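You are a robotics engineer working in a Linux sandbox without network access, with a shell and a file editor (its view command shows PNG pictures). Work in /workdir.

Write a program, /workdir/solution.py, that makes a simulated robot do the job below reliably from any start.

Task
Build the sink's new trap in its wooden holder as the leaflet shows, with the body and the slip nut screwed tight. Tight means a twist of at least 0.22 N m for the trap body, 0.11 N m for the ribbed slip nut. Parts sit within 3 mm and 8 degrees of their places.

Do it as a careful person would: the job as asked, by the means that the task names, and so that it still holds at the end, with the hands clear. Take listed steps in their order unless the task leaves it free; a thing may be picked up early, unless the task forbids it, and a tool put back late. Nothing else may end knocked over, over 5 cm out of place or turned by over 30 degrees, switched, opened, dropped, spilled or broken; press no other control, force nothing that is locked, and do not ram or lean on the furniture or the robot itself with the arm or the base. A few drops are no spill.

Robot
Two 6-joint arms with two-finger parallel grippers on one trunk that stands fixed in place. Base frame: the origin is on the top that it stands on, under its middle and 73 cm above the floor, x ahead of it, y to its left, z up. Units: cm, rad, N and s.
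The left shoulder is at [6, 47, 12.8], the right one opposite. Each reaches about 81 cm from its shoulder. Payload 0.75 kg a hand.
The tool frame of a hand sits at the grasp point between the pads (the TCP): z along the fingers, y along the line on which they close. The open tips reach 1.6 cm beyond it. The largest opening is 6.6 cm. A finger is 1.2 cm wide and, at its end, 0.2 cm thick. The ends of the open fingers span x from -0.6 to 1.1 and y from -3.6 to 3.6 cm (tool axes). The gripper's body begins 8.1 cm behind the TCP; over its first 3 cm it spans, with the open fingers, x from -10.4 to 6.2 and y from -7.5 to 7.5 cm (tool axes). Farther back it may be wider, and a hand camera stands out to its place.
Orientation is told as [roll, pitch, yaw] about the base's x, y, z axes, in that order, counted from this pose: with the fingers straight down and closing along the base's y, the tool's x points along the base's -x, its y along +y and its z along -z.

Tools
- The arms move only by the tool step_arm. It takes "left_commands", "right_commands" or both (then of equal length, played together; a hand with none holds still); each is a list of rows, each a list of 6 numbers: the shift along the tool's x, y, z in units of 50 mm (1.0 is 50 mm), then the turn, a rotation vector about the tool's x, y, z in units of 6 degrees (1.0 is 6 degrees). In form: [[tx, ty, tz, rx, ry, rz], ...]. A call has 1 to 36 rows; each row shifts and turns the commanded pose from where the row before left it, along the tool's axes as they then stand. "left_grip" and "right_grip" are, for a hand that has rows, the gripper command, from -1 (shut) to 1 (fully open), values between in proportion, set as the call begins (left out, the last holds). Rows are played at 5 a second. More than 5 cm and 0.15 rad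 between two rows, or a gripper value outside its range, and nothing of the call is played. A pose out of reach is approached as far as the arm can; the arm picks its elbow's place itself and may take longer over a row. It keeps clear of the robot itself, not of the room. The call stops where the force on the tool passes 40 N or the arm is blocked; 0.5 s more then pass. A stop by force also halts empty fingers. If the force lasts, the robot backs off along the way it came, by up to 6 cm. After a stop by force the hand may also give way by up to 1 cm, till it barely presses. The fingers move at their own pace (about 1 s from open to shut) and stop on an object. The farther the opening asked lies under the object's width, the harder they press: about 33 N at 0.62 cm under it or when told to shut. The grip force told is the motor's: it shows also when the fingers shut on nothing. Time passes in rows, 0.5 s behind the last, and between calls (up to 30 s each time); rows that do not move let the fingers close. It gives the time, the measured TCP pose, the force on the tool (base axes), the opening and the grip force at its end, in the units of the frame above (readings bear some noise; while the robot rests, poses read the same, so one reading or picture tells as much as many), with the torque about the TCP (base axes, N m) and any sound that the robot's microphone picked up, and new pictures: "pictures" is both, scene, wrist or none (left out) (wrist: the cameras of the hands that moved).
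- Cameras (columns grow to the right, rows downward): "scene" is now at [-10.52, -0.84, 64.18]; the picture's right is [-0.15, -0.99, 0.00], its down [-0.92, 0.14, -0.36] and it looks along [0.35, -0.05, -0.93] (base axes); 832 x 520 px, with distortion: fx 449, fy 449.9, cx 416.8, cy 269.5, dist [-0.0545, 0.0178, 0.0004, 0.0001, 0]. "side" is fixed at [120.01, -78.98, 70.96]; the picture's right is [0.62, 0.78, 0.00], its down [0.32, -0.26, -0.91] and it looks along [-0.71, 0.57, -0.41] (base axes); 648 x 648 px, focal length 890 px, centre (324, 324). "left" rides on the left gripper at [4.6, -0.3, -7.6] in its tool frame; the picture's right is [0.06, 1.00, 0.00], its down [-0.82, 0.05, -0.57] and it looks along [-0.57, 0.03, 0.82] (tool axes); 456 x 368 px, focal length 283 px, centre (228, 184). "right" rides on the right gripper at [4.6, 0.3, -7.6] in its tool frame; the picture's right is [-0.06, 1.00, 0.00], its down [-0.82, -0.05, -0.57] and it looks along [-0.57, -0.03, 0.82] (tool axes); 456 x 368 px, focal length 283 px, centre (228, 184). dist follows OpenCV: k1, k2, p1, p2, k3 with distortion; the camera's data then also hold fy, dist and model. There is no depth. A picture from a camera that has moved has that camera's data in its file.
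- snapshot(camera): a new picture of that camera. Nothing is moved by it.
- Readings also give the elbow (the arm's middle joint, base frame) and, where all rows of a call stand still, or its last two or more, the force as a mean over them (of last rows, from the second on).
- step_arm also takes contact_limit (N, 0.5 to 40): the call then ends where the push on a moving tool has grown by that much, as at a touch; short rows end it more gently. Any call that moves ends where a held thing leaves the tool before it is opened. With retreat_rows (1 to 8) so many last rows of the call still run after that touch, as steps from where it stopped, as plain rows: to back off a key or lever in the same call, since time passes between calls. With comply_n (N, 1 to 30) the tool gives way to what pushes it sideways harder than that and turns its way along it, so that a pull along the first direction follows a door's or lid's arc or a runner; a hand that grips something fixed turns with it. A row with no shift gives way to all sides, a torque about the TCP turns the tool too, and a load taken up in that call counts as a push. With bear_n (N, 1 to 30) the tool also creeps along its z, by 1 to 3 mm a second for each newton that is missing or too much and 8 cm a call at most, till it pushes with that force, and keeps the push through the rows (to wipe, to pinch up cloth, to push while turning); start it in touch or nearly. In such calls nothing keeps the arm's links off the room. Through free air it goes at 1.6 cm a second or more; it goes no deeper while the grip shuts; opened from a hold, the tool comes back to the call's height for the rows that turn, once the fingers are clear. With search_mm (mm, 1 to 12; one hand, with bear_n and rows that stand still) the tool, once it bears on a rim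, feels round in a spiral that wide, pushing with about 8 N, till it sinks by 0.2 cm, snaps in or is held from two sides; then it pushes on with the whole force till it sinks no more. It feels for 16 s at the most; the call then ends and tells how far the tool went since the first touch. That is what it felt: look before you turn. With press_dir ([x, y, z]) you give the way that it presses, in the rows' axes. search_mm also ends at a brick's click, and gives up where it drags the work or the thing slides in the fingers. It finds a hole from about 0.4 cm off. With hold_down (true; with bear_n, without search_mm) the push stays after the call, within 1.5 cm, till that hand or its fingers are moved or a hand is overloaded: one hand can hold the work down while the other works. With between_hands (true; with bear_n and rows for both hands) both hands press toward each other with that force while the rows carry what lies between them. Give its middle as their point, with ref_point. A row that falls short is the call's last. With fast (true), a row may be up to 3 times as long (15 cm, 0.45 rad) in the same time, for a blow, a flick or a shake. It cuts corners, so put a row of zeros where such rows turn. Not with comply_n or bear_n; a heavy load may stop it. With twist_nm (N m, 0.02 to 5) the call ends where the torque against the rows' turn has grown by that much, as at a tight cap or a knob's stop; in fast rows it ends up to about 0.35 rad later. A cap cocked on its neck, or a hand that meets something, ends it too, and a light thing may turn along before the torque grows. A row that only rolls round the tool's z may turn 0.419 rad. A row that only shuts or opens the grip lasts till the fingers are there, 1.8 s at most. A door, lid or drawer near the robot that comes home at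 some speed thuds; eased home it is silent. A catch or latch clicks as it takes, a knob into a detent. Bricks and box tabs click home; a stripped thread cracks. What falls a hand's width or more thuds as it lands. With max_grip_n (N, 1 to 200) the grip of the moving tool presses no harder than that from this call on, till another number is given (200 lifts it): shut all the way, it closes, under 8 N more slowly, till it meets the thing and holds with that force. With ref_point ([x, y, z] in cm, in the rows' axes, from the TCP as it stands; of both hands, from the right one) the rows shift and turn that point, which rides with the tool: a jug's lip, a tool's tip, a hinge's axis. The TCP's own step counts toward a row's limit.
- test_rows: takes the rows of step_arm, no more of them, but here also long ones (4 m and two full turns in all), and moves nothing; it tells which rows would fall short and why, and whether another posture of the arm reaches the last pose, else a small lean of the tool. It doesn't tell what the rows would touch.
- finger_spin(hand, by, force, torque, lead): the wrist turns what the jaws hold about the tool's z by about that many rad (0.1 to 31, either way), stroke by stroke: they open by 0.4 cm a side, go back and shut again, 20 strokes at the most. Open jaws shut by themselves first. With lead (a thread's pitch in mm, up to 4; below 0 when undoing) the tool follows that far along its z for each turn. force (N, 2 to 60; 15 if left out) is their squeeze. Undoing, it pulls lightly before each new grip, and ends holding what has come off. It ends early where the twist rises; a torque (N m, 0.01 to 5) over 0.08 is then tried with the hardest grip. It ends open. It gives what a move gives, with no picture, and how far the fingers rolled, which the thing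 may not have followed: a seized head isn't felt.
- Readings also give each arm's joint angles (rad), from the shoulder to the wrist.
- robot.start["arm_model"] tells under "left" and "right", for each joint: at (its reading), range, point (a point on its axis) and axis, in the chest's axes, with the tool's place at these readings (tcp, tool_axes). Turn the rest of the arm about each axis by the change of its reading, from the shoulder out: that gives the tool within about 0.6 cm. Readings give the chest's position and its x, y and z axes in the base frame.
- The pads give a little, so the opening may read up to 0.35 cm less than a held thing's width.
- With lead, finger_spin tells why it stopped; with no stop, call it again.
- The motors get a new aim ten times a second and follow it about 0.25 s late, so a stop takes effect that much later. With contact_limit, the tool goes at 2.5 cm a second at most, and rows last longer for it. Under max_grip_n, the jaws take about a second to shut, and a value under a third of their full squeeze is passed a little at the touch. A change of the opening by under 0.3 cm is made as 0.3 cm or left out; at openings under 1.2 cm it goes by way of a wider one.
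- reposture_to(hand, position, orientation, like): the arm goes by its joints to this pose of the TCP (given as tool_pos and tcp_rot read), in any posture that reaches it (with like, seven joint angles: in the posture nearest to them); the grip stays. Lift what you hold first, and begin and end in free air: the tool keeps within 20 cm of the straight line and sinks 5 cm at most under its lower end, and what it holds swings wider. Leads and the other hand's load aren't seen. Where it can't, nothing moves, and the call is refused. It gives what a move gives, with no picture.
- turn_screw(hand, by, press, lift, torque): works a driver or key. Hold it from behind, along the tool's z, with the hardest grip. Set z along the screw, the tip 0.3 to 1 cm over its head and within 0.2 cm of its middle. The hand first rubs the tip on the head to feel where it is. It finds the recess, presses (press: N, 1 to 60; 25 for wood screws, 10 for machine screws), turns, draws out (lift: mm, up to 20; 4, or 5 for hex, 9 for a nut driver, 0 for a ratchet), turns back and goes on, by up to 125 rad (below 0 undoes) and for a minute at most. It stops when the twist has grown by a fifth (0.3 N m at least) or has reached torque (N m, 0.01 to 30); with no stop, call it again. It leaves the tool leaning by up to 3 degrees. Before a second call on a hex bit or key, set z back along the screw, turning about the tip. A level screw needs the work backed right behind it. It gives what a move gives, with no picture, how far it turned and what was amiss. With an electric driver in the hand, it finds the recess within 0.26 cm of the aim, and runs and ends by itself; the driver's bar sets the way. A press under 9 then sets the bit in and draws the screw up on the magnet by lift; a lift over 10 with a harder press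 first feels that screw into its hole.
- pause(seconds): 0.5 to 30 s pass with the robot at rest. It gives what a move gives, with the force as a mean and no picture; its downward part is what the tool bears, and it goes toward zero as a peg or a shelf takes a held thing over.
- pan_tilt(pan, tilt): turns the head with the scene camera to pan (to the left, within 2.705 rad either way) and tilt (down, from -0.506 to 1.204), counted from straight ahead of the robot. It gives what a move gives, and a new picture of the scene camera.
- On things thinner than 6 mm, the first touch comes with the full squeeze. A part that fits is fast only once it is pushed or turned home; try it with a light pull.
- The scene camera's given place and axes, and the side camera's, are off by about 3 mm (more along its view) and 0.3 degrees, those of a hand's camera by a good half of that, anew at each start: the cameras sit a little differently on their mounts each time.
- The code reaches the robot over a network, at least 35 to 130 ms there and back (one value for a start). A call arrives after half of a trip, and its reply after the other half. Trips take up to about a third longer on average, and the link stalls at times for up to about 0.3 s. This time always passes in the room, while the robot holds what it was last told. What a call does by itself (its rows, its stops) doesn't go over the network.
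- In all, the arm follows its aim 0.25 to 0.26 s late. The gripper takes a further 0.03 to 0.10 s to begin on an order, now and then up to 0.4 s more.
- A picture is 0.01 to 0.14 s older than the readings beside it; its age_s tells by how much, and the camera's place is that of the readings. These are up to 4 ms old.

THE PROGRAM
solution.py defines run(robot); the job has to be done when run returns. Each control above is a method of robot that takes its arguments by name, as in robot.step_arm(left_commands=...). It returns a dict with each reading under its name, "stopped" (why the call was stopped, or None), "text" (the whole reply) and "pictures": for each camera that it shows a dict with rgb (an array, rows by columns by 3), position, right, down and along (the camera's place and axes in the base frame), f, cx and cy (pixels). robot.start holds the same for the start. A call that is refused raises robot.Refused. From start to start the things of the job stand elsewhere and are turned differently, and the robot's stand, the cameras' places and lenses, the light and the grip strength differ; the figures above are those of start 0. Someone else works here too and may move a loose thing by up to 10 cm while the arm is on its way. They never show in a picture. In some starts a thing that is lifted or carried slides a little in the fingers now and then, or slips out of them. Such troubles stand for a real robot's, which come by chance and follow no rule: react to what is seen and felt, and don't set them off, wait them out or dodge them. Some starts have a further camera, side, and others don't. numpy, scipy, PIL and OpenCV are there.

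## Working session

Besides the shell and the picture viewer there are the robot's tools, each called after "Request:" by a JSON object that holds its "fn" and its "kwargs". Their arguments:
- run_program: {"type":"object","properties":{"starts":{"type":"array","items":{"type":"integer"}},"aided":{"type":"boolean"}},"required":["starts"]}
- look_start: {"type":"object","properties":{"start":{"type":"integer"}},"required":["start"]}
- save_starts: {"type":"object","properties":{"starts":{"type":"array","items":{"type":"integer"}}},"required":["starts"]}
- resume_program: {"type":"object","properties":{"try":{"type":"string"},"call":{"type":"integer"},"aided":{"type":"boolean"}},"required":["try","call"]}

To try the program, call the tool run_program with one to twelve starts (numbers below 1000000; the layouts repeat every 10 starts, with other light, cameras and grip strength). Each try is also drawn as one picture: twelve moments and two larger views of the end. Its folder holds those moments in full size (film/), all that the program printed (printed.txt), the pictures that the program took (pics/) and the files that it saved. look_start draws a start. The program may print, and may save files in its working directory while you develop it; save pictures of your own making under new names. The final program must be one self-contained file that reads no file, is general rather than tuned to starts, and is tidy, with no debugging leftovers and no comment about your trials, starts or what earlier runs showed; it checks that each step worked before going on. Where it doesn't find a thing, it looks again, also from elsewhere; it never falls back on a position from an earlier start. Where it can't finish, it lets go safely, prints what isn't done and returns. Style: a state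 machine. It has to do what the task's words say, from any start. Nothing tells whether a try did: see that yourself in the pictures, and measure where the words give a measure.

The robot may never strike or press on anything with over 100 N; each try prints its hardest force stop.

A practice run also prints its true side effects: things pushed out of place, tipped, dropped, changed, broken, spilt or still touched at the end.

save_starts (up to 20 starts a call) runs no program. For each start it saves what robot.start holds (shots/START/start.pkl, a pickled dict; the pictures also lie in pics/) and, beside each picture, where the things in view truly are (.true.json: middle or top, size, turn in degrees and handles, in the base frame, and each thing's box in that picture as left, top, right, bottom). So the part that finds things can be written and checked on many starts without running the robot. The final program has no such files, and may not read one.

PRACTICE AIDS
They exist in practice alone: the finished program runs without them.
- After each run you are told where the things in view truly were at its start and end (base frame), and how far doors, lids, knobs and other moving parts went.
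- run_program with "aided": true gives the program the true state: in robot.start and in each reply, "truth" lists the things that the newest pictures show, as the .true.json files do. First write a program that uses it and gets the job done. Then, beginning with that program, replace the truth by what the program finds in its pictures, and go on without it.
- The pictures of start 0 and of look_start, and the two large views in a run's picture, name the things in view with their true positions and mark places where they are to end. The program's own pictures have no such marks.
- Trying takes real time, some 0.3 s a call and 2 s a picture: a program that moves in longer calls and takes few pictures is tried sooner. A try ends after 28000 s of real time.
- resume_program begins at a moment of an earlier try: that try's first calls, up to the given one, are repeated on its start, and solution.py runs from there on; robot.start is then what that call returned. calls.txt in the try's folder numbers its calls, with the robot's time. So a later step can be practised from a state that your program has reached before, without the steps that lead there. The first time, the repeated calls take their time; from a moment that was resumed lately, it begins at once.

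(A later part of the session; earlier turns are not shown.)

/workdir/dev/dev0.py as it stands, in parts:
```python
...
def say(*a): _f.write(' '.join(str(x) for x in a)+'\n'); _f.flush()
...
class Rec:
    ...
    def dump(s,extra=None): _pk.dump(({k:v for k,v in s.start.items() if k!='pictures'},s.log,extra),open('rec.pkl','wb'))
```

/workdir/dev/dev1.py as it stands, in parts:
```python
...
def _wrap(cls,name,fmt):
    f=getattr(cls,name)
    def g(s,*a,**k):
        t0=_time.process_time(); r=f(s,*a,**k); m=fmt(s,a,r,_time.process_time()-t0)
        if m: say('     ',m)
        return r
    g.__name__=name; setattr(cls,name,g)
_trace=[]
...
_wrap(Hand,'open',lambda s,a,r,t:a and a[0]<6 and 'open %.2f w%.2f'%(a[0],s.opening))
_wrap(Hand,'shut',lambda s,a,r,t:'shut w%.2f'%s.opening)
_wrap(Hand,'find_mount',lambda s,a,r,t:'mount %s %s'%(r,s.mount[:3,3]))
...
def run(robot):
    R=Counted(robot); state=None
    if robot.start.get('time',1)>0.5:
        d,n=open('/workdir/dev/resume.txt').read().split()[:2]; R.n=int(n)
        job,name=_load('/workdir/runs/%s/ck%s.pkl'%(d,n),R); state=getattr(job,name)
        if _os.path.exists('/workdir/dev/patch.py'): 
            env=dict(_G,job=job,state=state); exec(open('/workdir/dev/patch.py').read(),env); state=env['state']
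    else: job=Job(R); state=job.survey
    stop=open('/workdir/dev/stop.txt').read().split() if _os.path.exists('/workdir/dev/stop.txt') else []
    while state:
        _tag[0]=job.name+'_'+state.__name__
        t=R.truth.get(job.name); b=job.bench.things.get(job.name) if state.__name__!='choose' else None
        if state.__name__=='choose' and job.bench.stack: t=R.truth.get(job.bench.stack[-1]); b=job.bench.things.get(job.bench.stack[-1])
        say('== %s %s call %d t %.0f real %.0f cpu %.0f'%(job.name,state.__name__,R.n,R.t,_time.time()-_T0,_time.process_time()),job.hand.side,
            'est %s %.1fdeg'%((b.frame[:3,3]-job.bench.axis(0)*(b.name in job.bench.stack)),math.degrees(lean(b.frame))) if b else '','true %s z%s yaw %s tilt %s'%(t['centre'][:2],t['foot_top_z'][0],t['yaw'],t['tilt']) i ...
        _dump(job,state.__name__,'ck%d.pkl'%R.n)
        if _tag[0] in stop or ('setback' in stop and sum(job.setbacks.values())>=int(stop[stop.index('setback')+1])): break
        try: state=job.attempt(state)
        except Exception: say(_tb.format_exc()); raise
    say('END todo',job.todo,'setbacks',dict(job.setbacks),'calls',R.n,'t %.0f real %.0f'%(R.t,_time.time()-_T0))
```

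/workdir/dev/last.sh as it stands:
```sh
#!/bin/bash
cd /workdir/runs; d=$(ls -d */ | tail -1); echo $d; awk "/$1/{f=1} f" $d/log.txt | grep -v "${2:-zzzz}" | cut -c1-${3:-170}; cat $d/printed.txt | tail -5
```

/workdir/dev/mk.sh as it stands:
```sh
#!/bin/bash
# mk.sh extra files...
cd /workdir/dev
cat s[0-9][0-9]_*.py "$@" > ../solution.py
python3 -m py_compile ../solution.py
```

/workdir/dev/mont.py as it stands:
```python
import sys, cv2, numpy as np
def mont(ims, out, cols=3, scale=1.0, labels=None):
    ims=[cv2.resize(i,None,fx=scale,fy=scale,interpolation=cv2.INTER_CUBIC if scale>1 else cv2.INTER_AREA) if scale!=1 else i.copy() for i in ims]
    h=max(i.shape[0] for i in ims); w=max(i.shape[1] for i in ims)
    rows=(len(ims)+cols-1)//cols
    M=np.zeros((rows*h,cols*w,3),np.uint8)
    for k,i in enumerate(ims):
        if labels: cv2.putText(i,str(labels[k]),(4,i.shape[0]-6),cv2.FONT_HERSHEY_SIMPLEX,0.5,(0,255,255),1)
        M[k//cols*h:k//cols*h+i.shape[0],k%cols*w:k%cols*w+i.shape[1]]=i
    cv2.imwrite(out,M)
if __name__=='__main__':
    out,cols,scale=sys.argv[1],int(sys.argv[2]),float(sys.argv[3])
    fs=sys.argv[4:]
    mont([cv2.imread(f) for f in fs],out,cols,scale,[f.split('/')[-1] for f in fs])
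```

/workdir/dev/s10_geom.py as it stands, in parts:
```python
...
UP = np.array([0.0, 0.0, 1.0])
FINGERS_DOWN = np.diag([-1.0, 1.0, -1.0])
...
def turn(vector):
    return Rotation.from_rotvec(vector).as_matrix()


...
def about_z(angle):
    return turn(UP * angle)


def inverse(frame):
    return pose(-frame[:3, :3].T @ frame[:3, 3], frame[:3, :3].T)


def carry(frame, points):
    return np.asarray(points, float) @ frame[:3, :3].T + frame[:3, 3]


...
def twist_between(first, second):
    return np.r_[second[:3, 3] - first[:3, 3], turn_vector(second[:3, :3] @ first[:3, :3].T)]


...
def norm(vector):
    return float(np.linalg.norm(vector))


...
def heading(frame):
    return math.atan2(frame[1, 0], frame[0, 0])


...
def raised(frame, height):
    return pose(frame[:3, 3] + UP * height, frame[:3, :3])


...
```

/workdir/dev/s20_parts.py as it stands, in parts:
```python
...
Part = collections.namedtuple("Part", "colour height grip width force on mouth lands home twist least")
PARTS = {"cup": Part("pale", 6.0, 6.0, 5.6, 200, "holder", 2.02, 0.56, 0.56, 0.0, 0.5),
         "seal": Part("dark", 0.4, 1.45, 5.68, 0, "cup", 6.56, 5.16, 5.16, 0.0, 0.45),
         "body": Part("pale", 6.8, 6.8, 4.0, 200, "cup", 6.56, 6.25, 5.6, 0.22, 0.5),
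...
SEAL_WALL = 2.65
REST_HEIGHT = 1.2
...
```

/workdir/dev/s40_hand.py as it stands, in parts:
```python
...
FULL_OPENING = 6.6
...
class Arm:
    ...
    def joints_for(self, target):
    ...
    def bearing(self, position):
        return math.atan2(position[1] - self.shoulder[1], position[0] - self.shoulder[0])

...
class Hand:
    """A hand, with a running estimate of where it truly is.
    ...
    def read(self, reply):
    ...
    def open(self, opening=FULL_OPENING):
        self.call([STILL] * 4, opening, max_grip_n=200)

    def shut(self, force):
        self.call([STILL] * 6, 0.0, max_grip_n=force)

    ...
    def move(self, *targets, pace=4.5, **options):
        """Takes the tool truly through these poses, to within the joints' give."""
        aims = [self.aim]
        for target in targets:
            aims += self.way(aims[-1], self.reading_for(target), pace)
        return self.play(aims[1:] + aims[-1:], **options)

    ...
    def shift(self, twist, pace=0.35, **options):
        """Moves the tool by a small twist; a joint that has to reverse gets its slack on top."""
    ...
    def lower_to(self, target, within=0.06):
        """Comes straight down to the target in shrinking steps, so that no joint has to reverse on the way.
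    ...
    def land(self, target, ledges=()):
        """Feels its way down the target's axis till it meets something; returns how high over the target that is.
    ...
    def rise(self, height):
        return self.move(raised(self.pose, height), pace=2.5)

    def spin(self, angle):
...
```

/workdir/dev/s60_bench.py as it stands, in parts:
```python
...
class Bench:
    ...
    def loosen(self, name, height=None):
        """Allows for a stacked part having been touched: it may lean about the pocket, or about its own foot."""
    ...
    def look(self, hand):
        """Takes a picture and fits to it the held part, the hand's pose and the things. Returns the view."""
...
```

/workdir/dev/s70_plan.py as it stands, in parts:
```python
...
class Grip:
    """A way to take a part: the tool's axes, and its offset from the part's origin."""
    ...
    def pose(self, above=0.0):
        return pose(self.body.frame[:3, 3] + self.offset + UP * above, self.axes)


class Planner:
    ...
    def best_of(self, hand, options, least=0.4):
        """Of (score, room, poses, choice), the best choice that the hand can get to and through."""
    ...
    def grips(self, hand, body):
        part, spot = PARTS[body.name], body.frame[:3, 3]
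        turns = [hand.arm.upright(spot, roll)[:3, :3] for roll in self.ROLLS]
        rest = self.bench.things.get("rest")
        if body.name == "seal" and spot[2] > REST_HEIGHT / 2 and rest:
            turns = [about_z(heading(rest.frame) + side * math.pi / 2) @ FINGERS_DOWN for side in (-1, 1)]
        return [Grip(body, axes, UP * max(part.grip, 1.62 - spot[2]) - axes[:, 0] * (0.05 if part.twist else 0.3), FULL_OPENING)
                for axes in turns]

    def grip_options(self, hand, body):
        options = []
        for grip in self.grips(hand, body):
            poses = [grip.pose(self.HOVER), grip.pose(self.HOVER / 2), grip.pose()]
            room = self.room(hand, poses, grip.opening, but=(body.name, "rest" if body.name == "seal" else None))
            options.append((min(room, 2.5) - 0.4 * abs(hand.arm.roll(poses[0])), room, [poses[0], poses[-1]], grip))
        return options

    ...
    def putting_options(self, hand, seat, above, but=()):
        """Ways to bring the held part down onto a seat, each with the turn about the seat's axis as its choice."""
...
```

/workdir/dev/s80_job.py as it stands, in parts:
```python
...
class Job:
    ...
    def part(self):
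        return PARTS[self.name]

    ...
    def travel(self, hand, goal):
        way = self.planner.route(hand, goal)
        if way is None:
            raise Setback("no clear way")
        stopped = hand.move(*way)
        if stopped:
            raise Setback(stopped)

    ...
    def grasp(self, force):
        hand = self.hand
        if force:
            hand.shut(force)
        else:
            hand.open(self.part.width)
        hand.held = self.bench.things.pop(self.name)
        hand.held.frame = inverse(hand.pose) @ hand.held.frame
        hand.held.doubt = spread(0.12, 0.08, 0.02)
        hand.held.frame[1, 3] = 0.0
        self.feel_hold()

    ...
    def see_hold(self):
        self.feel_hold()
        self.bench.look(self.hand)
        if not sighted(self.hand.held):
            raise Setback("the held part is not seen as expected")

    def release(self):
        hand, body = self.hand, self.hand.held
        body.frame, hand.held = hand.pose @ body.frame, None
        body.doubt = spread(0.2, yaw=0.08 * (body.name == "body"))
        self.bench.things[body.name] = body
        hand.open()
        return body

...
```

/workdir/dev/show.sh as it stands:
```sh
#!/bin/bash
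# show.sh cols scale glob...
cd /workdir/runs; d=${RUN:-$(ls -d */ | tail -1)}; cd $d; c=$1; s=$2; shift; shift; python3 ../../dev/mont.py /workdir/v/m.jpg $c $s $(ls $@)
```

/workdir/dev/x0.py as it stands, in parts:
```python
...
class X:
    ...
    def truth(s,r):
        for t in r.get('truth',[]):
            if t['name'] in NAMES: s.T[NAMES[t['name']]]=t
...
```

```bash
cd /workdir/dev; ./last.sh . "zzz" 300; ./show.sh 3 0.65 'o00[3-8]*.jpg'
```

```text
028_start4/
== seal choose call 52 t 67 real 0 cpu 0 left est [-0.03  0.    0.63] 0.4deg 
== seal pick call 53 t 67 real 1 cpu 0 left est [10.1 25.1  1.2] 0.0deg true [10.4, 25.3] z1.2 yaw -89.0 tilt 0
      move l reach 22 z 9 roll 1.3 sag [-0.   0.9 -1.2] [ 0.8  0.6 -0.8] miss [ 1.1  0.3 -1.2]
   look 1 l rest 0.94/77 seal 0.84/293 | d 0.8mm 0.1deg 0.2s
      lower [ 0.2 -0.  -0.2] mm F1.6 
   look 2 l rest 0.87/105 seal 0.88/364 | d 0.2mm 0.2deg 0.1s
      lower [ 0.3  0.4 -0.2] mm F1.8 
   look 3 l rest 0.86/134 seal 0.80/475 | d 0.2mm 0.1deg 0.1s
      open 5.68 w5.70
      move l reach 22 z 9 roll 1.3 sag [-4.7  1.6 -4.2] [ 0.5  1.4 -0.5] miss [ 0.6  5.3 -4.2]
   look 4 l [seal 0.13/405 at [0.26 0.   1.35] ax [0.1 0.3]] rest 0.80/81 | d 0.4mm 0.1deg 0.5s
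!! setback while at pick (seal): the held part is not seen as expected
== seal recover call 68 t 88 real 24 cpu 1 left  true [10.6, 26.1] z1.2 yaw -89.0 tilt 0
END todo ['seal', 'body', 'pipe', 'washer', 'nut', 'fitting'] setbacks {'seal': 1} calls 68 t 88 real 24
setback while at pick (seal): the held part is not seen as expected
```

View /workdir/v/m.jpg

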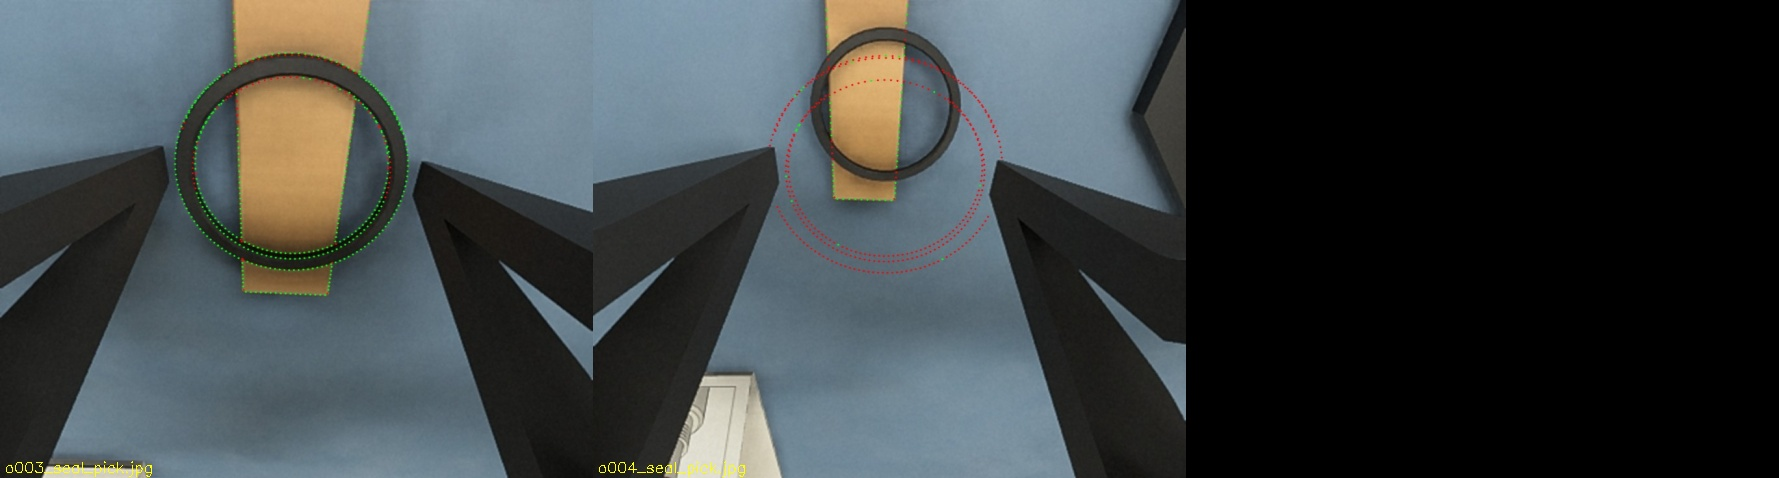

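```bash
cd /workdir/dev; python3 - <<'E'
s=open('s20_parts.py').read()
s=s.replace('1.45, 5.68, 0,','1.45, 5.4, 0,')
open('s20_parts.py','w').write(s)
s=open('s40_hand.py').read()
s=s.replace('''        return self.move(raised(self.pose, height), pace=2.5)
''','''        return self.shift([0.0, 0.0, height, 0.0, 0.0, 0.0], pace=2.0)
''')
open('s40_hand.py','w').write(s)
s=open('dev1.py').read()
s=s.replace("_wrap(Hand,'shut'","""_rise=Hand.rise
def _rise2(s,h):
    p=s.pose; r=_rise(s,h); d=twist_between(p,s.pose); Rz=about_z(-s.arm.bearing(p[:3,3])); _trace.clear()
    say('      rise %.1f reach %.0f: %s %s'%(h,norm((p[:3,3]-s.arm.shoulder)[:2]),(Rz@d[:3]*10).round(1),np.degrees(Rz@d[3:]).round(1))); return r
Hand.rise=_rise2
_wrap(Hand,'shut'""",1)
open('dev1.py','w').write(s)
E
./mk.sh dev0.py dev1.py
```

```text
(no output)
```

Request:
{"fn": "resume_program", "kwargs": {"try": "026_start4", "call": 52, "aided": true}}

```text
start 4: the program ran to its end; ended at 88 s after 16 calls; force stops 0; side effects: none; picture: runs/029_start4/film.png
truly, at the start (base frame, cm): trap cup middle [8.4, 10.6, 3.0], turned -116.0 degrees; black seal middle [10.4, 25.3, 1.4], turned -89.0 degrees; inlet pipe middle [0.0, -10.3, 3.8], turned -172.0 degrees; red washer middle [22.6, -21.1, 0.4], turned 119.0 degrees; steel waste fitting middle [13.4, -16.0, 2.0], turned -144.0 degrees; trap body middle [-3.3, 12.9, 3.4], turned -121.0 degrees; ribbed slip nut middle [2.0, -31.0, 1.2], turned 101.0 degrees; trap leaflet middle [39.4, -2.7, 13.3], turned -89.0 degrees
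truly, at the end (base frame, cm): trap cup middle [11.0, 0.0, 3.6], turned -90.0 degrees; black seal middle [10.2, 26.4, 1.4], turned -90.0 degrees; inlet pipe middle [0.0, -10.3, 3.8], turned -172.0 degrees; red washer middle [22.6, -21.1, 0.4], turned 119.0 degrees; steel waste fitting middle [13.4, -16.0, 2.0], turned -144.0 degrees; trap body middle [-3.3, 12.9, 3.4], turned -121.0 degrees; ribbed slip nut middle [2.0, -31.0, 1.2], turned 101.0 degrees; seal rest middle [10.4, 25.4, 0.6], turned -89.0 degrees; trap leaflet middle [39.4, -2.7, 13.3], turned -89.0 degrees
setback while at pick (seal): the held part is not seen as expected
```

```bash
cd /workdir/dev; ./last.sh . "zzz" 300; ./show.sh 3 0.65 'o00[3-8]*.jpg'
```

```text
029_start4/
== seal choose call 52 t 67 real 0 cpu 0 left est [-0.03  0.    0.63] 0.4deg 
== seal pick call 53 t 67 real 1 cpu 0 left est [10.1 25.1  1.2] 0.0deg true [10.4, 25.3] z1.2 yaw -89.0 tilt 0
      move l reach 22 z 9 roll 1.3 sag [-0.6  1.5 -1.3] [ 0.8  0.6 -1.1] miss [ 1.5  1.  -1.3]
   look 1 l rest 0.95/77 seal 0.83/296 | d 0.9mm 0.1deg 0.2s
      lower [ 0.5 -0.3  0.2] mm F2.0 
   look 2 l rest 0.93/101 seal 0.88/366 | d 0.2mm 0.1deg 0.1s
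      lower [0.3 0.2 0.5] mm F2.0 
   look 3 l rest 0.87/134 seal 0.81/472 | d 0.2mm 0.1deg 0.1s
      open 5.40 w5.42
      rise 6.5 reach 22: [-9.9 -1.6 63.6] [ 0.   0.5 -0.4]
   look 4 l [seal 0.15/402 at [0.29 0.   1.4 ] ax [0.1 0.2]] rest 0.83/84 | d 1.0mm 0.1deg 0.5s
!! setback while at pick (seal): the held part is not seen as expected
== seal recover call 68 t 88 real 28 cpu 1 left  true [10.2, 26.4] z1.2 yaw -90.0 tilt 0
END todo ['seal', 'body', 'pipe', 'washer', 'nut', 'fitting'] setbacks {'seal': 1} calls 68 t 88 real 28
setback while at pick (seal): the held part is not seen as expected
```

View /workdir/v/m.jpg

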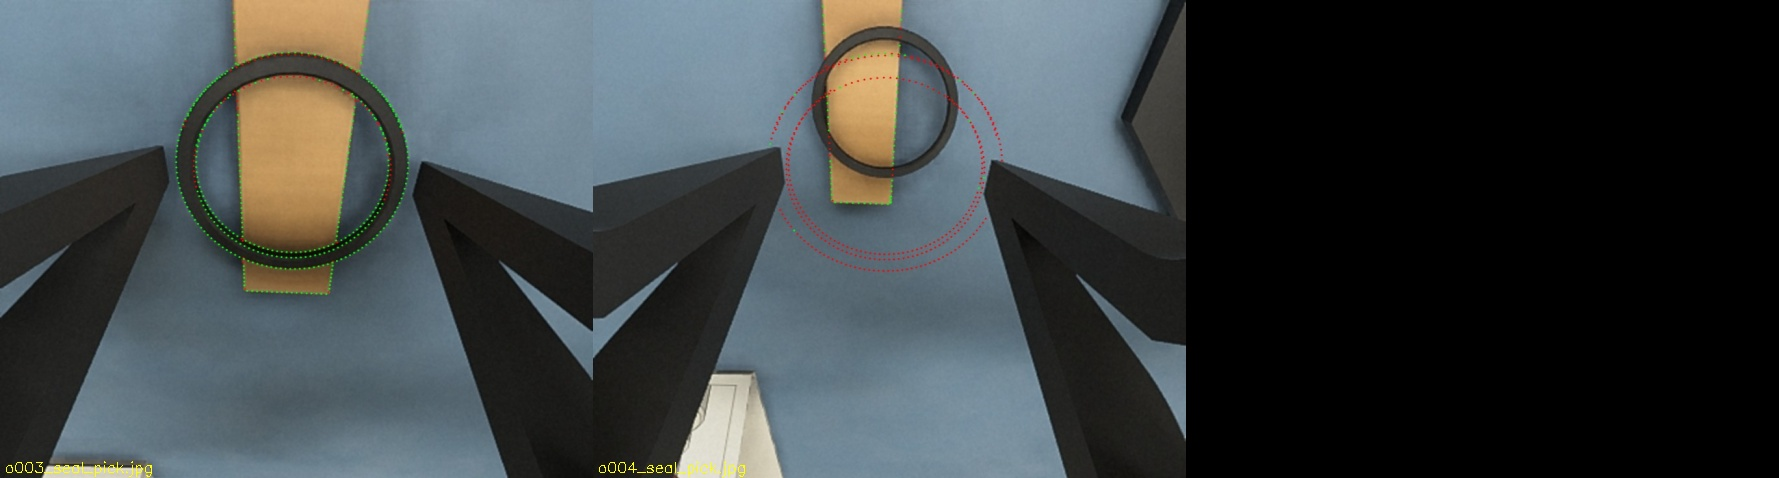

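```bash
cd /workdir/dev; python3 - <<'E'
s=open('s70_plan.py').read()
old=s[s.index('        rest = self.bench.things.get("rest")\n        if body.name == "seal" and'):s.index('    def grip_options')]
new='''        if body.name != "seal":
            return [Grip(body, axes, UP * part.grip - axes[:, 0] * (0.05 if part.twist else 0.3), FULL_OPENING)
                    for axes in turns]
        rest = self.bench.things.get("rest")
        if spot[2] > REST_HEIGHT / 2 and rest:
            turns = [about_z(heading(rest.frame) + side * math.pi / 2) @ FINGERS_DOWN for side in (-1, 1)]
        lift = UP * max(part.grip, 1.62 - spot[2])
        return [Grip(body, axes, lift - axes[:, :2] @ (0.35, side * SEAL_WALL), 1.4) for axes in turns for side in (-1, 1)]

'''
s=s.replace(old,new); open('s70_plan.py','w').write(s)
s=open('s20_parts.py').read()
s=s.replace('Part("dark", 0.4, 1.45, 5.4, 0, "cup", 6.56, 5.16, 5.16, 0.0, 0.45)','Part("dark", 0.4, 1.45, 0.3, 200, "cup", 6.75, 6.6, 5.16, 0.0, 0.45)')
open('s20_parts.py','w').write(s)
s=open('s80_job.py').read()
s=s.replace('''        if force:
            hand.shut(force)
        else:
            hand.open(self.part.width)
''','''        hand.shut(force)
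''')
s=s.replace('''        hand.held.frame[1, 3] = 0.0
''','''        if self.name != "seal":
            hand.held.frame[1, 3] = 0.0
''')
s=s.replace('''        self.bench.things[body.name] = body
        hand.open()''','''        self.bench.things[body.name] = body
        hand.open(2.6 if body.name == "seal" else FULL_OPENING)''')
open('s80_job.py','w').write(s)
s=open('s40_hand.py').read()
s=s.replace('''        return self.shift([0.0, 0.0, height, 0.0, 0.0, 0.0], pace=2.0)
''','''        return self.move(raised(self.pose, height), pace=2.5)
''')
open('s40_hand.py','w').write(s)
s=open('dev1.py').read()
s=s.replace("_wrap(Hand,'shut'","""_J=[]; _call=Hand.call
def _call2(s,rows,*a,**k):
    r=_call(s,rows,*a,**k); _J.append(dict(side=s.side,aim=s.aim,reading=s.reading,joints=s.joints,cmd=s.arm.joints_for(s.aim),got=s.arm.joints_for(s.reading),push=s.push,rows=rows,stopped=r['stopped'],tag=_tag[0],n=s.robot.n)); return r
Hand.call=_call2
def nextparam():
    L=open('/workdir/dev/queue.txt').read().strip().split('\\n'); n=int(L[0]); return eval(L[1+len([d for d in _os.listdir('/workdir/runs') if int(d[:3])>n])-1])
_wrap(Hand,'shut'""",1)
s=s.replace("    say('END todo'","    _pk.dump(_J,open('joints.pkl','wb'))\n    say('END todo'")
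open('dev1.py','w').write(s)
E
cat > patch.py <<'E'
def exp():
    P=nextparam(); say('PARAM',P)
    hand,bench=job.hand,job.bench; guide=bench.things['cup']
    def seat(above=0.0): return guide.frame @ pose(UP*(6.6-guide.frame[2,3]+above))
    turned=job.planner.best_of(hand,job.planner.putting_options(hand,seat(),3.0,bench.stack+['holder']))
    def tool(above=0.0):
        t=seat(above)@turned@inverse(hand.held.frame); side=np.sign(hand.held.frame[1,3])
        t=t@pose(axes=turn([side*math.radians(P.get('tilt',0)),0,0]))
        # keep the gripped wall point where it was
        t0=seat(above)@turned@inverse(hand.held.frame); g=np.array([0.35,0,1.6]); t[:3,3]+=carry(t0,g)-carry(t,g)
        t[:3,3]+=t0[:3,0]*P.get('x',0)+t0[:3,1]*side*P.get('y',0); return t
    job.travel(hand,tool(3.0)); job.see_hold(); hand.lower_to(tool(0.9+math.radians(P.get('tilt',0))*5)); job.see_hold()
    hand.land(tool()); bench.look(hand); say('TRUE',job.robot.truth['seal'])
    b=hand.held; b.frame,hand.held=hand.pose@b.frame,None; bench.things['seal']=b; bench.stack.append('seal'); bench.loosen('seal',5.16)
    hand.open(P.get('open',2.6)); bench.look(hand); t=job.robot.truth['seal']; say('TRUE',t['centre'],t['tilt'])
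    hand.rise(4.0); hand.open(); bench.look(hand); t=job.robot.truth['seal']; say('RESULT',P,t['centre'],t['tilt'])
state=exp
E
cat > queue.txt <<'E'
29
dict()
dict(y=0.1)
dict(y=-0.1)
dict(x=0.1)
E
echo "026_start4 68" > resume.txt; ./mk.sh dev0.py dev1.py; ls ../runs | tail -3
```

```text
027_start4
028_start4
029_start4
```

Request:
{"fn": "resume_program", "kwargs": {"try": "026_start4", "call": 68, "aided": true}}

```text
start 4: the program ran to its end; ended at 109 s after 17 calls; force stops 0; side effects: none; picture: runs/030_start4/film.png
truly, at the start (base frame, cm): trap cup middle [8.4, 10.6, 3.0], turned -116.0 degrees; black seal middle [10.4, 25.3, 1.4], turned -89.0 degrees; inlet pipe middle [0.0, -10.3, 3.8], turned -172.0 degrees; red washer middle [22.6, -21.1, 0.4], turned 119.0 degrees; steel waste fitting middle [13.4, -16.0, 2.0], turned -144.0 degrees; trap body middle [-3.3, 12.9, 3.4], turned -121.0 degrees; ribbed slip nut middle [2.0, -31.0, 1.2], turned 101.0 degrees; trap leaflet middle [39.4, -2.7, 13.3], turned -89.0 degrees
truly, at the end (base frame, cm): trap cup middle [10.9, 0.0, 3.6], turned -90.0 degrees; black seal middle [10.9, 0.0, 5.4], turned 180.0 degrees; inlet pipe middle [0.0, -10.3, 3.8], turned -172.0 degrees; red washer middle [22.6, -21.1, 0.4], turned 119.0 degrees; steel waste fitting middle [13.4, -16.0, 2.0], turned -144.0 degrees; trap body middle [-3.3, 12.9, 3.4], turned -121.0 degrees; ribbed slip nut middle [2.0, -31.0, 1.2], turned 101.0 degrees; trap leaflet middle [39.4, -2.7, 13.3], turned -89.0 degrees; seal rest middle [10.4, 25.3, 0.6], turned -89.0 degrees
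```

```bash
cd /workdir/dev; ./last.sh . "zzz" 300; ./show.sh 3 0.65 'o00[1-8]*.jpg'
```

```text
030_start4/
== seal exp call 68 t 89 real 35 cpu 0 left  
PARAM {}
      move l reach 48 z 11 roll -0.2 sag [-3.8  3.1 -7. ] [0.8 1.5 0.4] miss [ 2.8  4.6 -7. ]
   look 1 l [seal 0.69/243 at [ 0.33 -2.66  1.38] ax [1.3 1.5]] holder 0.98/131 nut 0.09/11 fitting 0.73/15 cup 0.83/115 | d 0.4mm 0.1deg 0.2s
      lower [0.2 0.4 0.9] mm F1.0 
   look 2 l [seal 0.70/242 at [ 0.32 -2.67  1.41] ax [1.1 1.9]] holder 0.97/100 fitting 0.64/14 cup 0.85/125 | d 0.5mm 0.0deg 0.1s
      land (-0.2 -1.0 5.5|2) (-0.6 0.8 1.2|2) (-0.5 0.5 0.9|5) (-0.3 -0.3 1.1|7)
   look 3 l [seal 0.73/241 at [ 0.32 -2.68  1.46] ax [0.5 2.5]] holder 0.94/94 fitting 0.57/14 cup 0.60/143 | d 0.4mm 0.1deg 0.1s
TRUE {'name': 'black seal', 'centre': [11.0, 0.0, 6.9], 'size': [5.7, 5.7, 0.4], 'yaw': -179.0, 'tilt': 2, 'foot_top_z': [6.6, 7.2]}
      open 2.60 w2.57
   look 4 l holder 0.88/171 fitting 0.70/122 cup 0.78/185 seal 0.56/197 | d 0.3mm 0.1deg 0.1s
TRUE [10.9, 0.0, 5.4] 0
      move l reach 48 z 12 roll -0.2 sag [ -3.6   3.2 -19.2] [1.1 2.5 0. ] miss [  2.6   3.9 -19.2]
      rise 4.0 reach 48: [-3.5  3.2 20.8] [1.  2.6 0. ]
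   look 5 l holder 0.96/222 nut 0.68/22 fitting 0.74/113 washer 0.78/77 cup 0.92/161 seal 0.61/174 | d 0.3mm 0.1deg 0.2s
RESULT {} [10.9, 0.0, 5.4] 0
END todo ['seal', 'body', 'pipe', 'washer', 'nut', 'fitting'] setbacks {} calls 85 t 109 real 80
```

View /workdir/v/m.jpg

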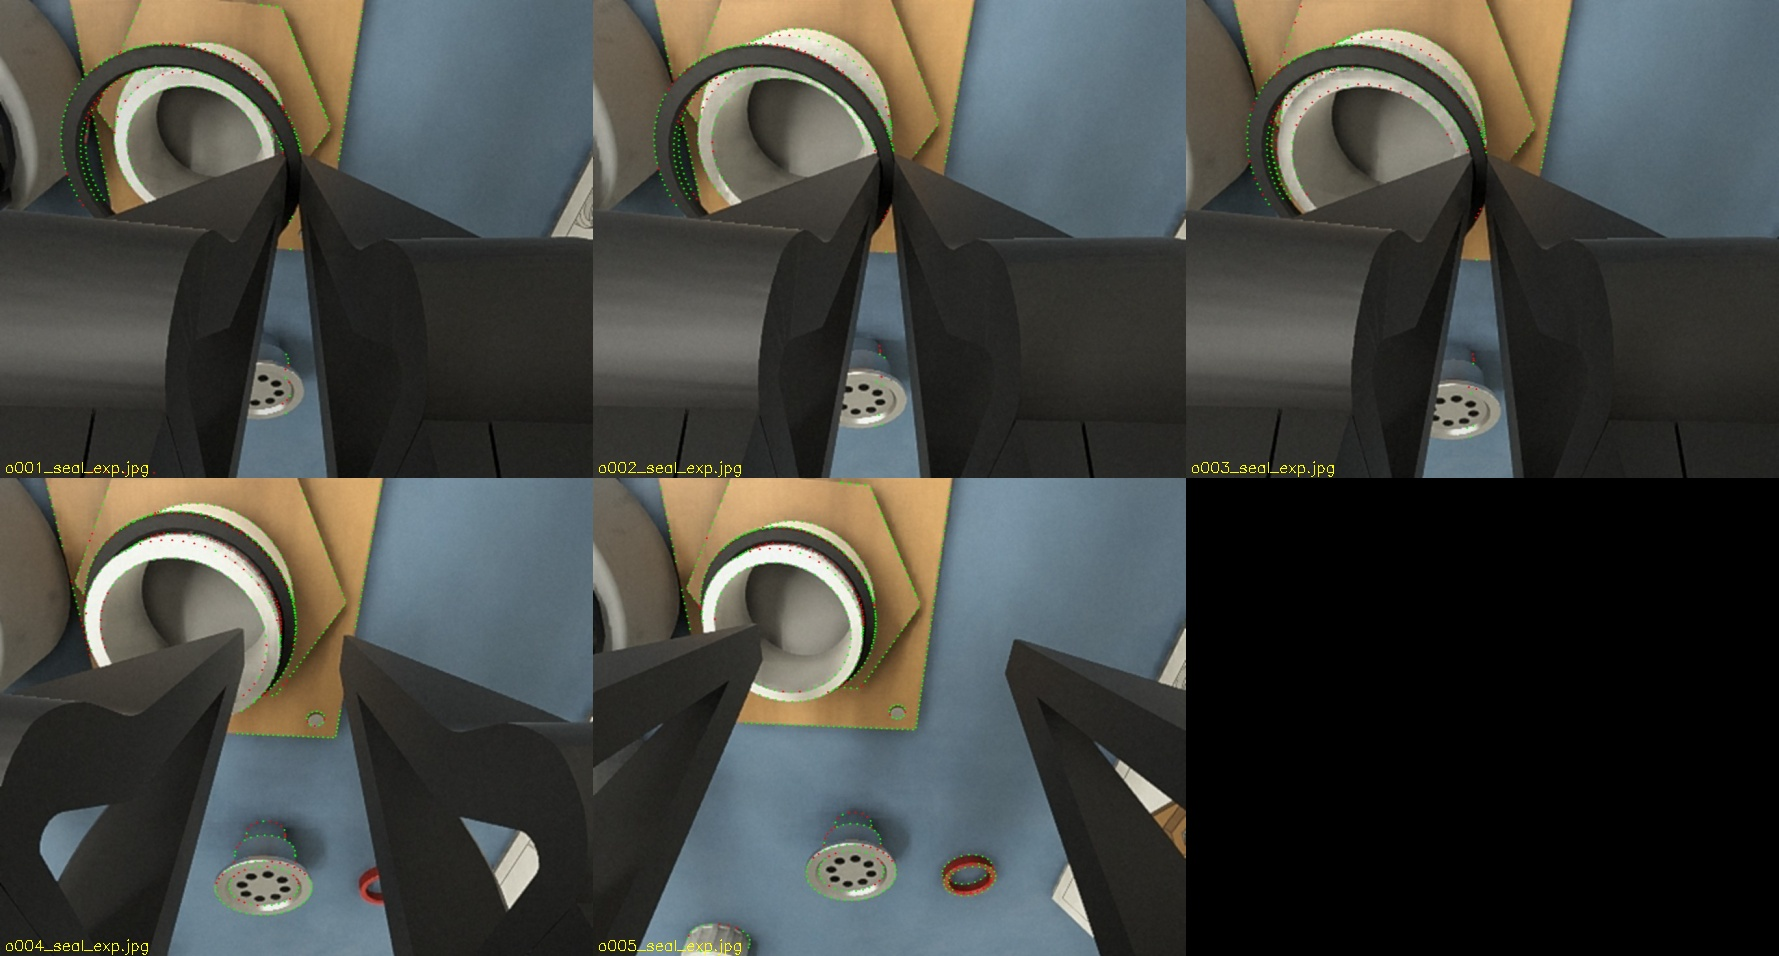

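Request:
{"fn": "resume_program", "kwargs": {"try": "026_start4", "call": 68, "aided": true}}

```text
start 4: the program ran to its end; ended at 111 s after 19 calls; force stops 0; side effects: none; picture: runs/031_start4/film.png
truly, at the start (base frame, cm): trap cup middle [8.4, 10.6, 3.0], turned -116.0 degrees; black seal middle [10.4, 25.3, 1.4], turned -89.0 degrees; inlet pipe middle [0.0, -10.3, 3.8], turned -172.0 degrees; red washer middle [22.6, -21.1, 0.4], turned 119.0 degrees; steel waste fitting middle [13.4, -16.0, 2.0], turned -144.0 degrees; trap body middle [-3.3, 12.9, 3.4], turned -121.0 degrees; ribbed slip nut middle [2.0, -31.0, 1.2], turned 101.0 degrees; trap leaflet middle [39.4, -2.7, 13.3], turned -89.0 degrees
truly, at the end (base frame, cm): trap cup middle [10.9, 0.0, 3.6], turned -90.0 degrees; black seal middle [10.9, 0.0, 5.4], turned -180.0 degrees; inlet pipe middle [0.0, -10.3, 3.8], turned -172.0 degrees; red washer middle [22.6, -21.1, 0.4], turned 119.0 degrees; steel waste fitting middle [13.4, -16.0, 2.0], turned -144.0 degrees; trap body middle [-3.3, 12.9, 3.4], turned -121.0 degrees; ribbed slip nut middle [2.0, -31.0, 1.2], turned 101.0 degrees; trap leaflet middle [39.4, -2.7, 13.3], turned -89.0 degrees; seal rest middle [10.4, 25.3, 0.6], turned -89.0 degrees
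```

Request:
{"fn": "resume_program", "kwargs": {"try": "026_start4", "call": 68, "aided": true}}

```text
start 4: the program ran to its end; ended at 110 s after 18 calls; force stops 0; side effects: none; picture: runs/032_start4/film.png
truly, at the start (base frame, cm): trap cup middle [8.4, 10.6, 3.0], turned -116.0 degrees; black seal middle [10.4, 25.3, 1.4], turned -89.0 degrees; inlet pipe middle [0.0, -10.3, 3.8], turned -172.0 degrees; red washer middle [22.6, -21.1, 0.4], turned 119.0 degrees; steel waste fitting middle [13.4, -16.0, 2.0], turned -144.0 degrees; trap body middle [-3.3, 12.9, 3.4], turned -121.0 degrees; ribbed slip nut middle [2.0, -31.0, 1.2], turned 101.0 degrees; trap leaflet middle [39.4, -2.7, 13.3], turned -89.0 degrees
truly, at the end (base frame, cm): trap cup middle [11.0, 0.0, 3.6], turned -89.0 degrees; black seal middle [11.0, 0.0, 5.4], turned -179.0 degrees; inlet pipe middle [0.0, -10.3, 3.8], turned -172.0 degrees; red washer middle [22.6, -21.1, 0.4], turned 119.0 degrees; steel waste fitting middle [13.4, -16.0, 2.0], turned -144.0 degrees; trap body middle [-3.3, 12.9, 3.4], turned -121.0 degrees; ribbed slip nut middle [2.0, -31.0, 1.2], turned 101.0 degrees; trap leaflet middle [39.4, -2.7, 13.3], turned -89.0 degrees; seal rest middle [10.4, 25.3, 0.6], turned -89.0 degrees
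```

Request:
{"fn": "resume_program", "kwargs": {"try": "026_start4", "call": 68, "aided": true}}

```text
start 4: the program ran to its end; ended at 109 s after 17 calls; force stops 0; side effects: none; picture: runs/033_start4/film.png
truly, at the start (base frame, cm): trap cup middle [8.4, 10.6, 3.0], turned -116.0 degrees; black seal middle [10.4, 25.3, 1.4], turned -89.0 degrees; inlet pipe middle [0.0, -10.3, 3.8], turned -172.0 degrees; red washer middle [22.6, -21.1, 0.4], turned 119.0 degrees; steel waste fitting middle [13.4, -16.0, 2.0], turned -144.0 degrees; trap body middle [-3.3, 12.9, 3.4], turned -121.0 degrees; ribbed slip nut middle [2.0, -31.0, 1.2], turned 101.0 degrees; trap leaflet middle [39.4, -2.7, 13.3], turned -89.0 degrees
truly, at the end (base frame, cm): trap cup middle [10.9, 0.0, 3.6], turned -90.0 degrees; black seal middle [10.9, -0.1, 5.4], turned -179.0 degrees; inlet pipe middle [0.0, -10.3, 3.8], turned -172.0 degrees; red washer middle [22.6, -21.1, 0.4], turned 119.0 degrees; steel waste fitting middle [13.4, -16.0, 2.0], turned -144.0 degrees; trap body middle [-3.3, 12.9, 3.4], turned -121.0 degrees; ribbed slip nut middle [2.0, -31.0, 1.2], turned 101.0 degrees; trap leaflet middle [39.4, -2.7, 13.3], turned -89.0 degrees; seal rest middle [10.4, 25.3, 0.6], turned -89.0 degrees
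```

```bash
cd /workdir/runs; grep -h -E "RESULT|land|TRUE" 03[1-9]*/log.txt | cut -c1-200
```

```text
      land (-0.6 0.1 5.5|1) (0.3 -0.6 3.5|2) (0.2 0.7 0.9|2) (1.1 -0.0 0.5|4) (1.7 -0.3 0.5|7)
TRUE {'name': 'black seal', 'centre': [11.0, 0.0, 6.9], 'size': [5.7, 5.7, 0.4], 'yaw': -179.0, 'tilt': 2, 'foot_top_z': [6.6, 7.2]}
TRUE [10.9, 0.0, 5.4] 0
RESULT {'y': 0.1} [10.9, 0.0, 5.4] 0
      land (-0.4 0.3 4.5|2) (-0.2 -0.2 1.8|1) (-0.2 -0.7 0.3|2) (-0.2 -0.5 -1.9|4) (0.3 -0.7 -2.3|10)
TRUE {'name': 'black seal', 'centre': [11.1, 0.0, 6.7], 'size': [5.7, 5.7, 0.4], 'yaw': -179.0, 'tilt': 1, 'foot_top_z': [6.4, 6.9]}
TRUE [11.0, 0.0, 6.3] 16
RESULT {'y': -0.1} [11.0, 0.0, 5.4] 0
      land (-0.4 -0.3 5.4|2) (-0.5 -0.7 2.2|2) (-0.1 -0.3 0.7|7) (0.3 -0.6 0.6|9)
TRUE {'name': 'black seal', 'centre': [11.0, 0.1, 6.9], 'size': [5.7, 5.7, 0.4], 'yaw': -179.0, 'tilt': 2, 'foot_top_z': [6.5, 7.2]}
TRUE [10.9, -0.1, 5.4] 0
RESULT {'x': 0.1} [10.9, -0.1, 5.4] 0
```

```bash
cd /workdir/dev; cat > queue.txt <<'E'
33
dict(y=0.22)
dict(y=-0.22)
dict(x=0.22)
dict(y=0.1,x=-0.15)
E
```

```text
(no output)
```

Request:
{"fn": "resume_program", "kwargs": {"try": "026_start4", "call": 68, "aided": true}}

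```text
start 4: the program ran to its end; ended at 110 s after 18 calls; force stops 0; side effects: none; picture: runs/034_start4/film.png
truly, at the start (base frame, cm): trap cup middle [8.4, 10.6, 3.0], turned -116.0 degrees; black seal middle [10.4, 25.3, 1.4], turned -89.0 degrees; inlet pipe middle [0.0, -10.3, 3.8], turned -172.0 degrees; red washer middle [22.6, -21.1, 0.4], turned 119.0 degrees; steel waste fitting middle [13.4, -16.0, 2.0], turned -144.0 degrees; trap body middle [-3.3, 12.9, 3.4], turned -121.0 degrees; ribbed slip nut middle [2.0, -31.0, 1.2], turned 101.0 degrees; trap leaflet middle [39.4, -2.7, 13.3], turned -89.0 degrees
truly, at the end (base frame, cm): trap cup middle [10.9, 0.0, 3.6], turned -90.0 degrees; black seal middle [11.0, 0.0, 5.4], turned -179.0 degrees; inlet pipe middle [0.0, -10.3, 3.8], turned -172.0 degrees; red washer middle [22.6, -21.1, 0.4], turned 119.0 degrees; steel waste fitting middle [13.4, -16.0, 2.0], turned -144.0 degrees; trap body middle [-3.3, 12.9, 3.4], turned -121.0 degrees; ribbed slip nut middle [2.0, -31.0, 1.2], turned 101.0 degrees; trap leaflet middle [39.4, -2.7, 13.3], turned -89.0 degrees; seal rest middle [10.4, 25.3, 0.6], turned -89.0 degrees
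```

Request:
{"fn": "resume_program", "kwargs": {"try": "026_start4", "call": 68, "aided": true}}

```text
start 4: the program ran to its end; ended at 114 s after 21 calls; force stops 0; side effects: none; picture: runs/035_start4/film.png
truly, at the start (base frame, cm): trap cup middle [8.4, 10.6, 3.0], turned -116.0 degrees; black seal middle [10.4, 25.3, 1.4], turned -89.0 degrees; inlet pipe middle [0.0, -10.3, 3.8], turned -172.0 degrees; red washer middle [22.6, -21.1, 0.4], turned 119.0 degrees; steel waste fitting middle [13.4, -16.0, 2.0], turned -144.0 degrees; trap body middle [-3.3, 12.9, 3.4], turned -121.0 degrees; ribbed slip nut middle [2.0, -31.0, 1.2], turned 101.0 degrees; trap leaflet middle [39.4, -2.7, 13.3], turned -89.0 degrees
truly, at the end (base frame, cm): trap cup middle [11.0, 0.0, 3.6], turned -89.0 degrees; black seal middle [11.3, 0.0, 6.4], turned -178.0 degrees; inlet pipe middle [0.0, -10.3, 3.8], turned -172.0 degrees; red washer middle [22.6, -21.1, 0.4], turned 119.0 degrees; steel waste fitting middle [13.4, -16.0, 2.0], turned -144.0 degrees; trap body middle [-3.3, 12.9, 3.4], turned -121.0 degrees; ribbed slip nut middle [2.0, -31.0, 1.2], turned 101.0 degrees; trap leaflet middle [39.4, -2.7, 13.3], turned -89.0 degrees; seal rest middle [10.4, 25.3, 0.6], turned -89.0 degrees
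```

Request:
{"fn": "resume_program", "kwargs": {"try": "026_start4", "call": 68, "aided": true}}

```text
start 4: the program ran to its end; ended at 110 s after 17 calls; force stops 0; side effects: none; picture: runs/036_start4/film.png
truly, at the start (base frame, cm): trap cup middle [8.4, 10.6, 3.0], turned -116.0 degrees; black seal middle [10.4, 25.3, 1.4], turned -89.0 degrees; inlet pipe middle [0.0, -10.3, 3.8], turned -172.0 degrees; red washer middle [22.6, -21.1, 0.4], turned 119.0 degrees; steel waste fitting middle [13.4, -16.0, 2.0], turned -144.0 degrees; trap body middle [-3.3, 12.9, 3.4], turned -121.0 degrees; ribbed slip nut middle [2.0, -31.0, 1.2], turned 101.0 degrees; trap leaflet middle [39.4, -2.7, 13.3], turned -89.0 degrees
truly, at the end (base frame, cm): trap cup middle [10.9, 0.0, 3.6], turned -90.0 degrees; black seal middle [10.9, -0.1, 5.4], turned -178.0 degrees; inlet pipe middle [0.0, -10.3, 3.8], turned -172.0 degrees; red washer middle [22.6, -21.1, 0.4], turned 119.0 degrees; steel waste fitting middle [13.4, -16.0, 2.0], turned -144.0 degrees; trap body middle [-3.3, 12.9, 3.4], turned -121.0 degrees; ribbed slip nut middle [2.0, -31.0, 1.2], turned 101.0 degrees; trap leaflet middle [39.4, -2.7, 13.3], turned -89.0 degrees; seal rest middle [10.4, 25.3, 0.6], turned -89.0 degrees
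```

```bash
cd /workdir/runs; grep -h -E "RESULT|land|TRUE" 03[4-9]*/log.txt | cut -c1-200; python3 ../dev/mont.py ../v/m.jpg 3 0.6 03[4-9]*/o00[345]*.jpg
```

```text
      land (0.3 -0.3 3.2|2) (0.3 -0.1 0.9|5) (0.5 -0.4 0.7|6) (1.2 -0.6 0.7|9)
TRUE {'name': 'black seal', 'centre': [10.8, 0.0, 6.9], 'size': [5.7, 5.7, 0.4], 'yaw': -179.0, 'tilt': 2, 'foot_top_z': [6.6, 7.2]}
TRUE [11.0, 0.0, 5.4] 0
RESULT {'y': 0.22} [11.0, 0.0, 5.4] 0
      land (-0.8 -1.4 6.4|2) (-0.1 -0.2 3.7|3) (0.3 0.6 1.6|3) (0.2 -0.2 -0.0|2) (-0.1 -0.4 -1.8|4) (0.0 -0.5 -3.5|6) (0.2 -0.6 -3.6|9)
TRUE {'name': 'black seal', 'centre': [11.2, 0.0, 6.6], 'size': [5.7, 5.7, 0.4], 'yaw': -179.0, 'tilt': 2, 'foot_top_z': [6.3, 7.0]}
TRUE [11.2, 0.0, 6.4] 19
RESULT {'y': -0.22} [11.3, 0.0, 6.4] 20
      land (-0.9 -0.1 5.4|2) (-1.0 -0.2 2.3|2) (1.2 -0.9 0.9|6) (1.5 -1.0 0.9|6)
TRUE {'name': 'black seal', 'centre': [11.1, 0.2, 6.9], 'size': [5.7, 5.7, 0.4], 'yaw': -179.0, 'tilt': 2, 'foot_top_z': [6.6, 7.2]}
TRUE [10.9, -0.1, 5.4] 0
RESULT {'x': 0.22} [10.9, -0.1, 5.4] 0
```

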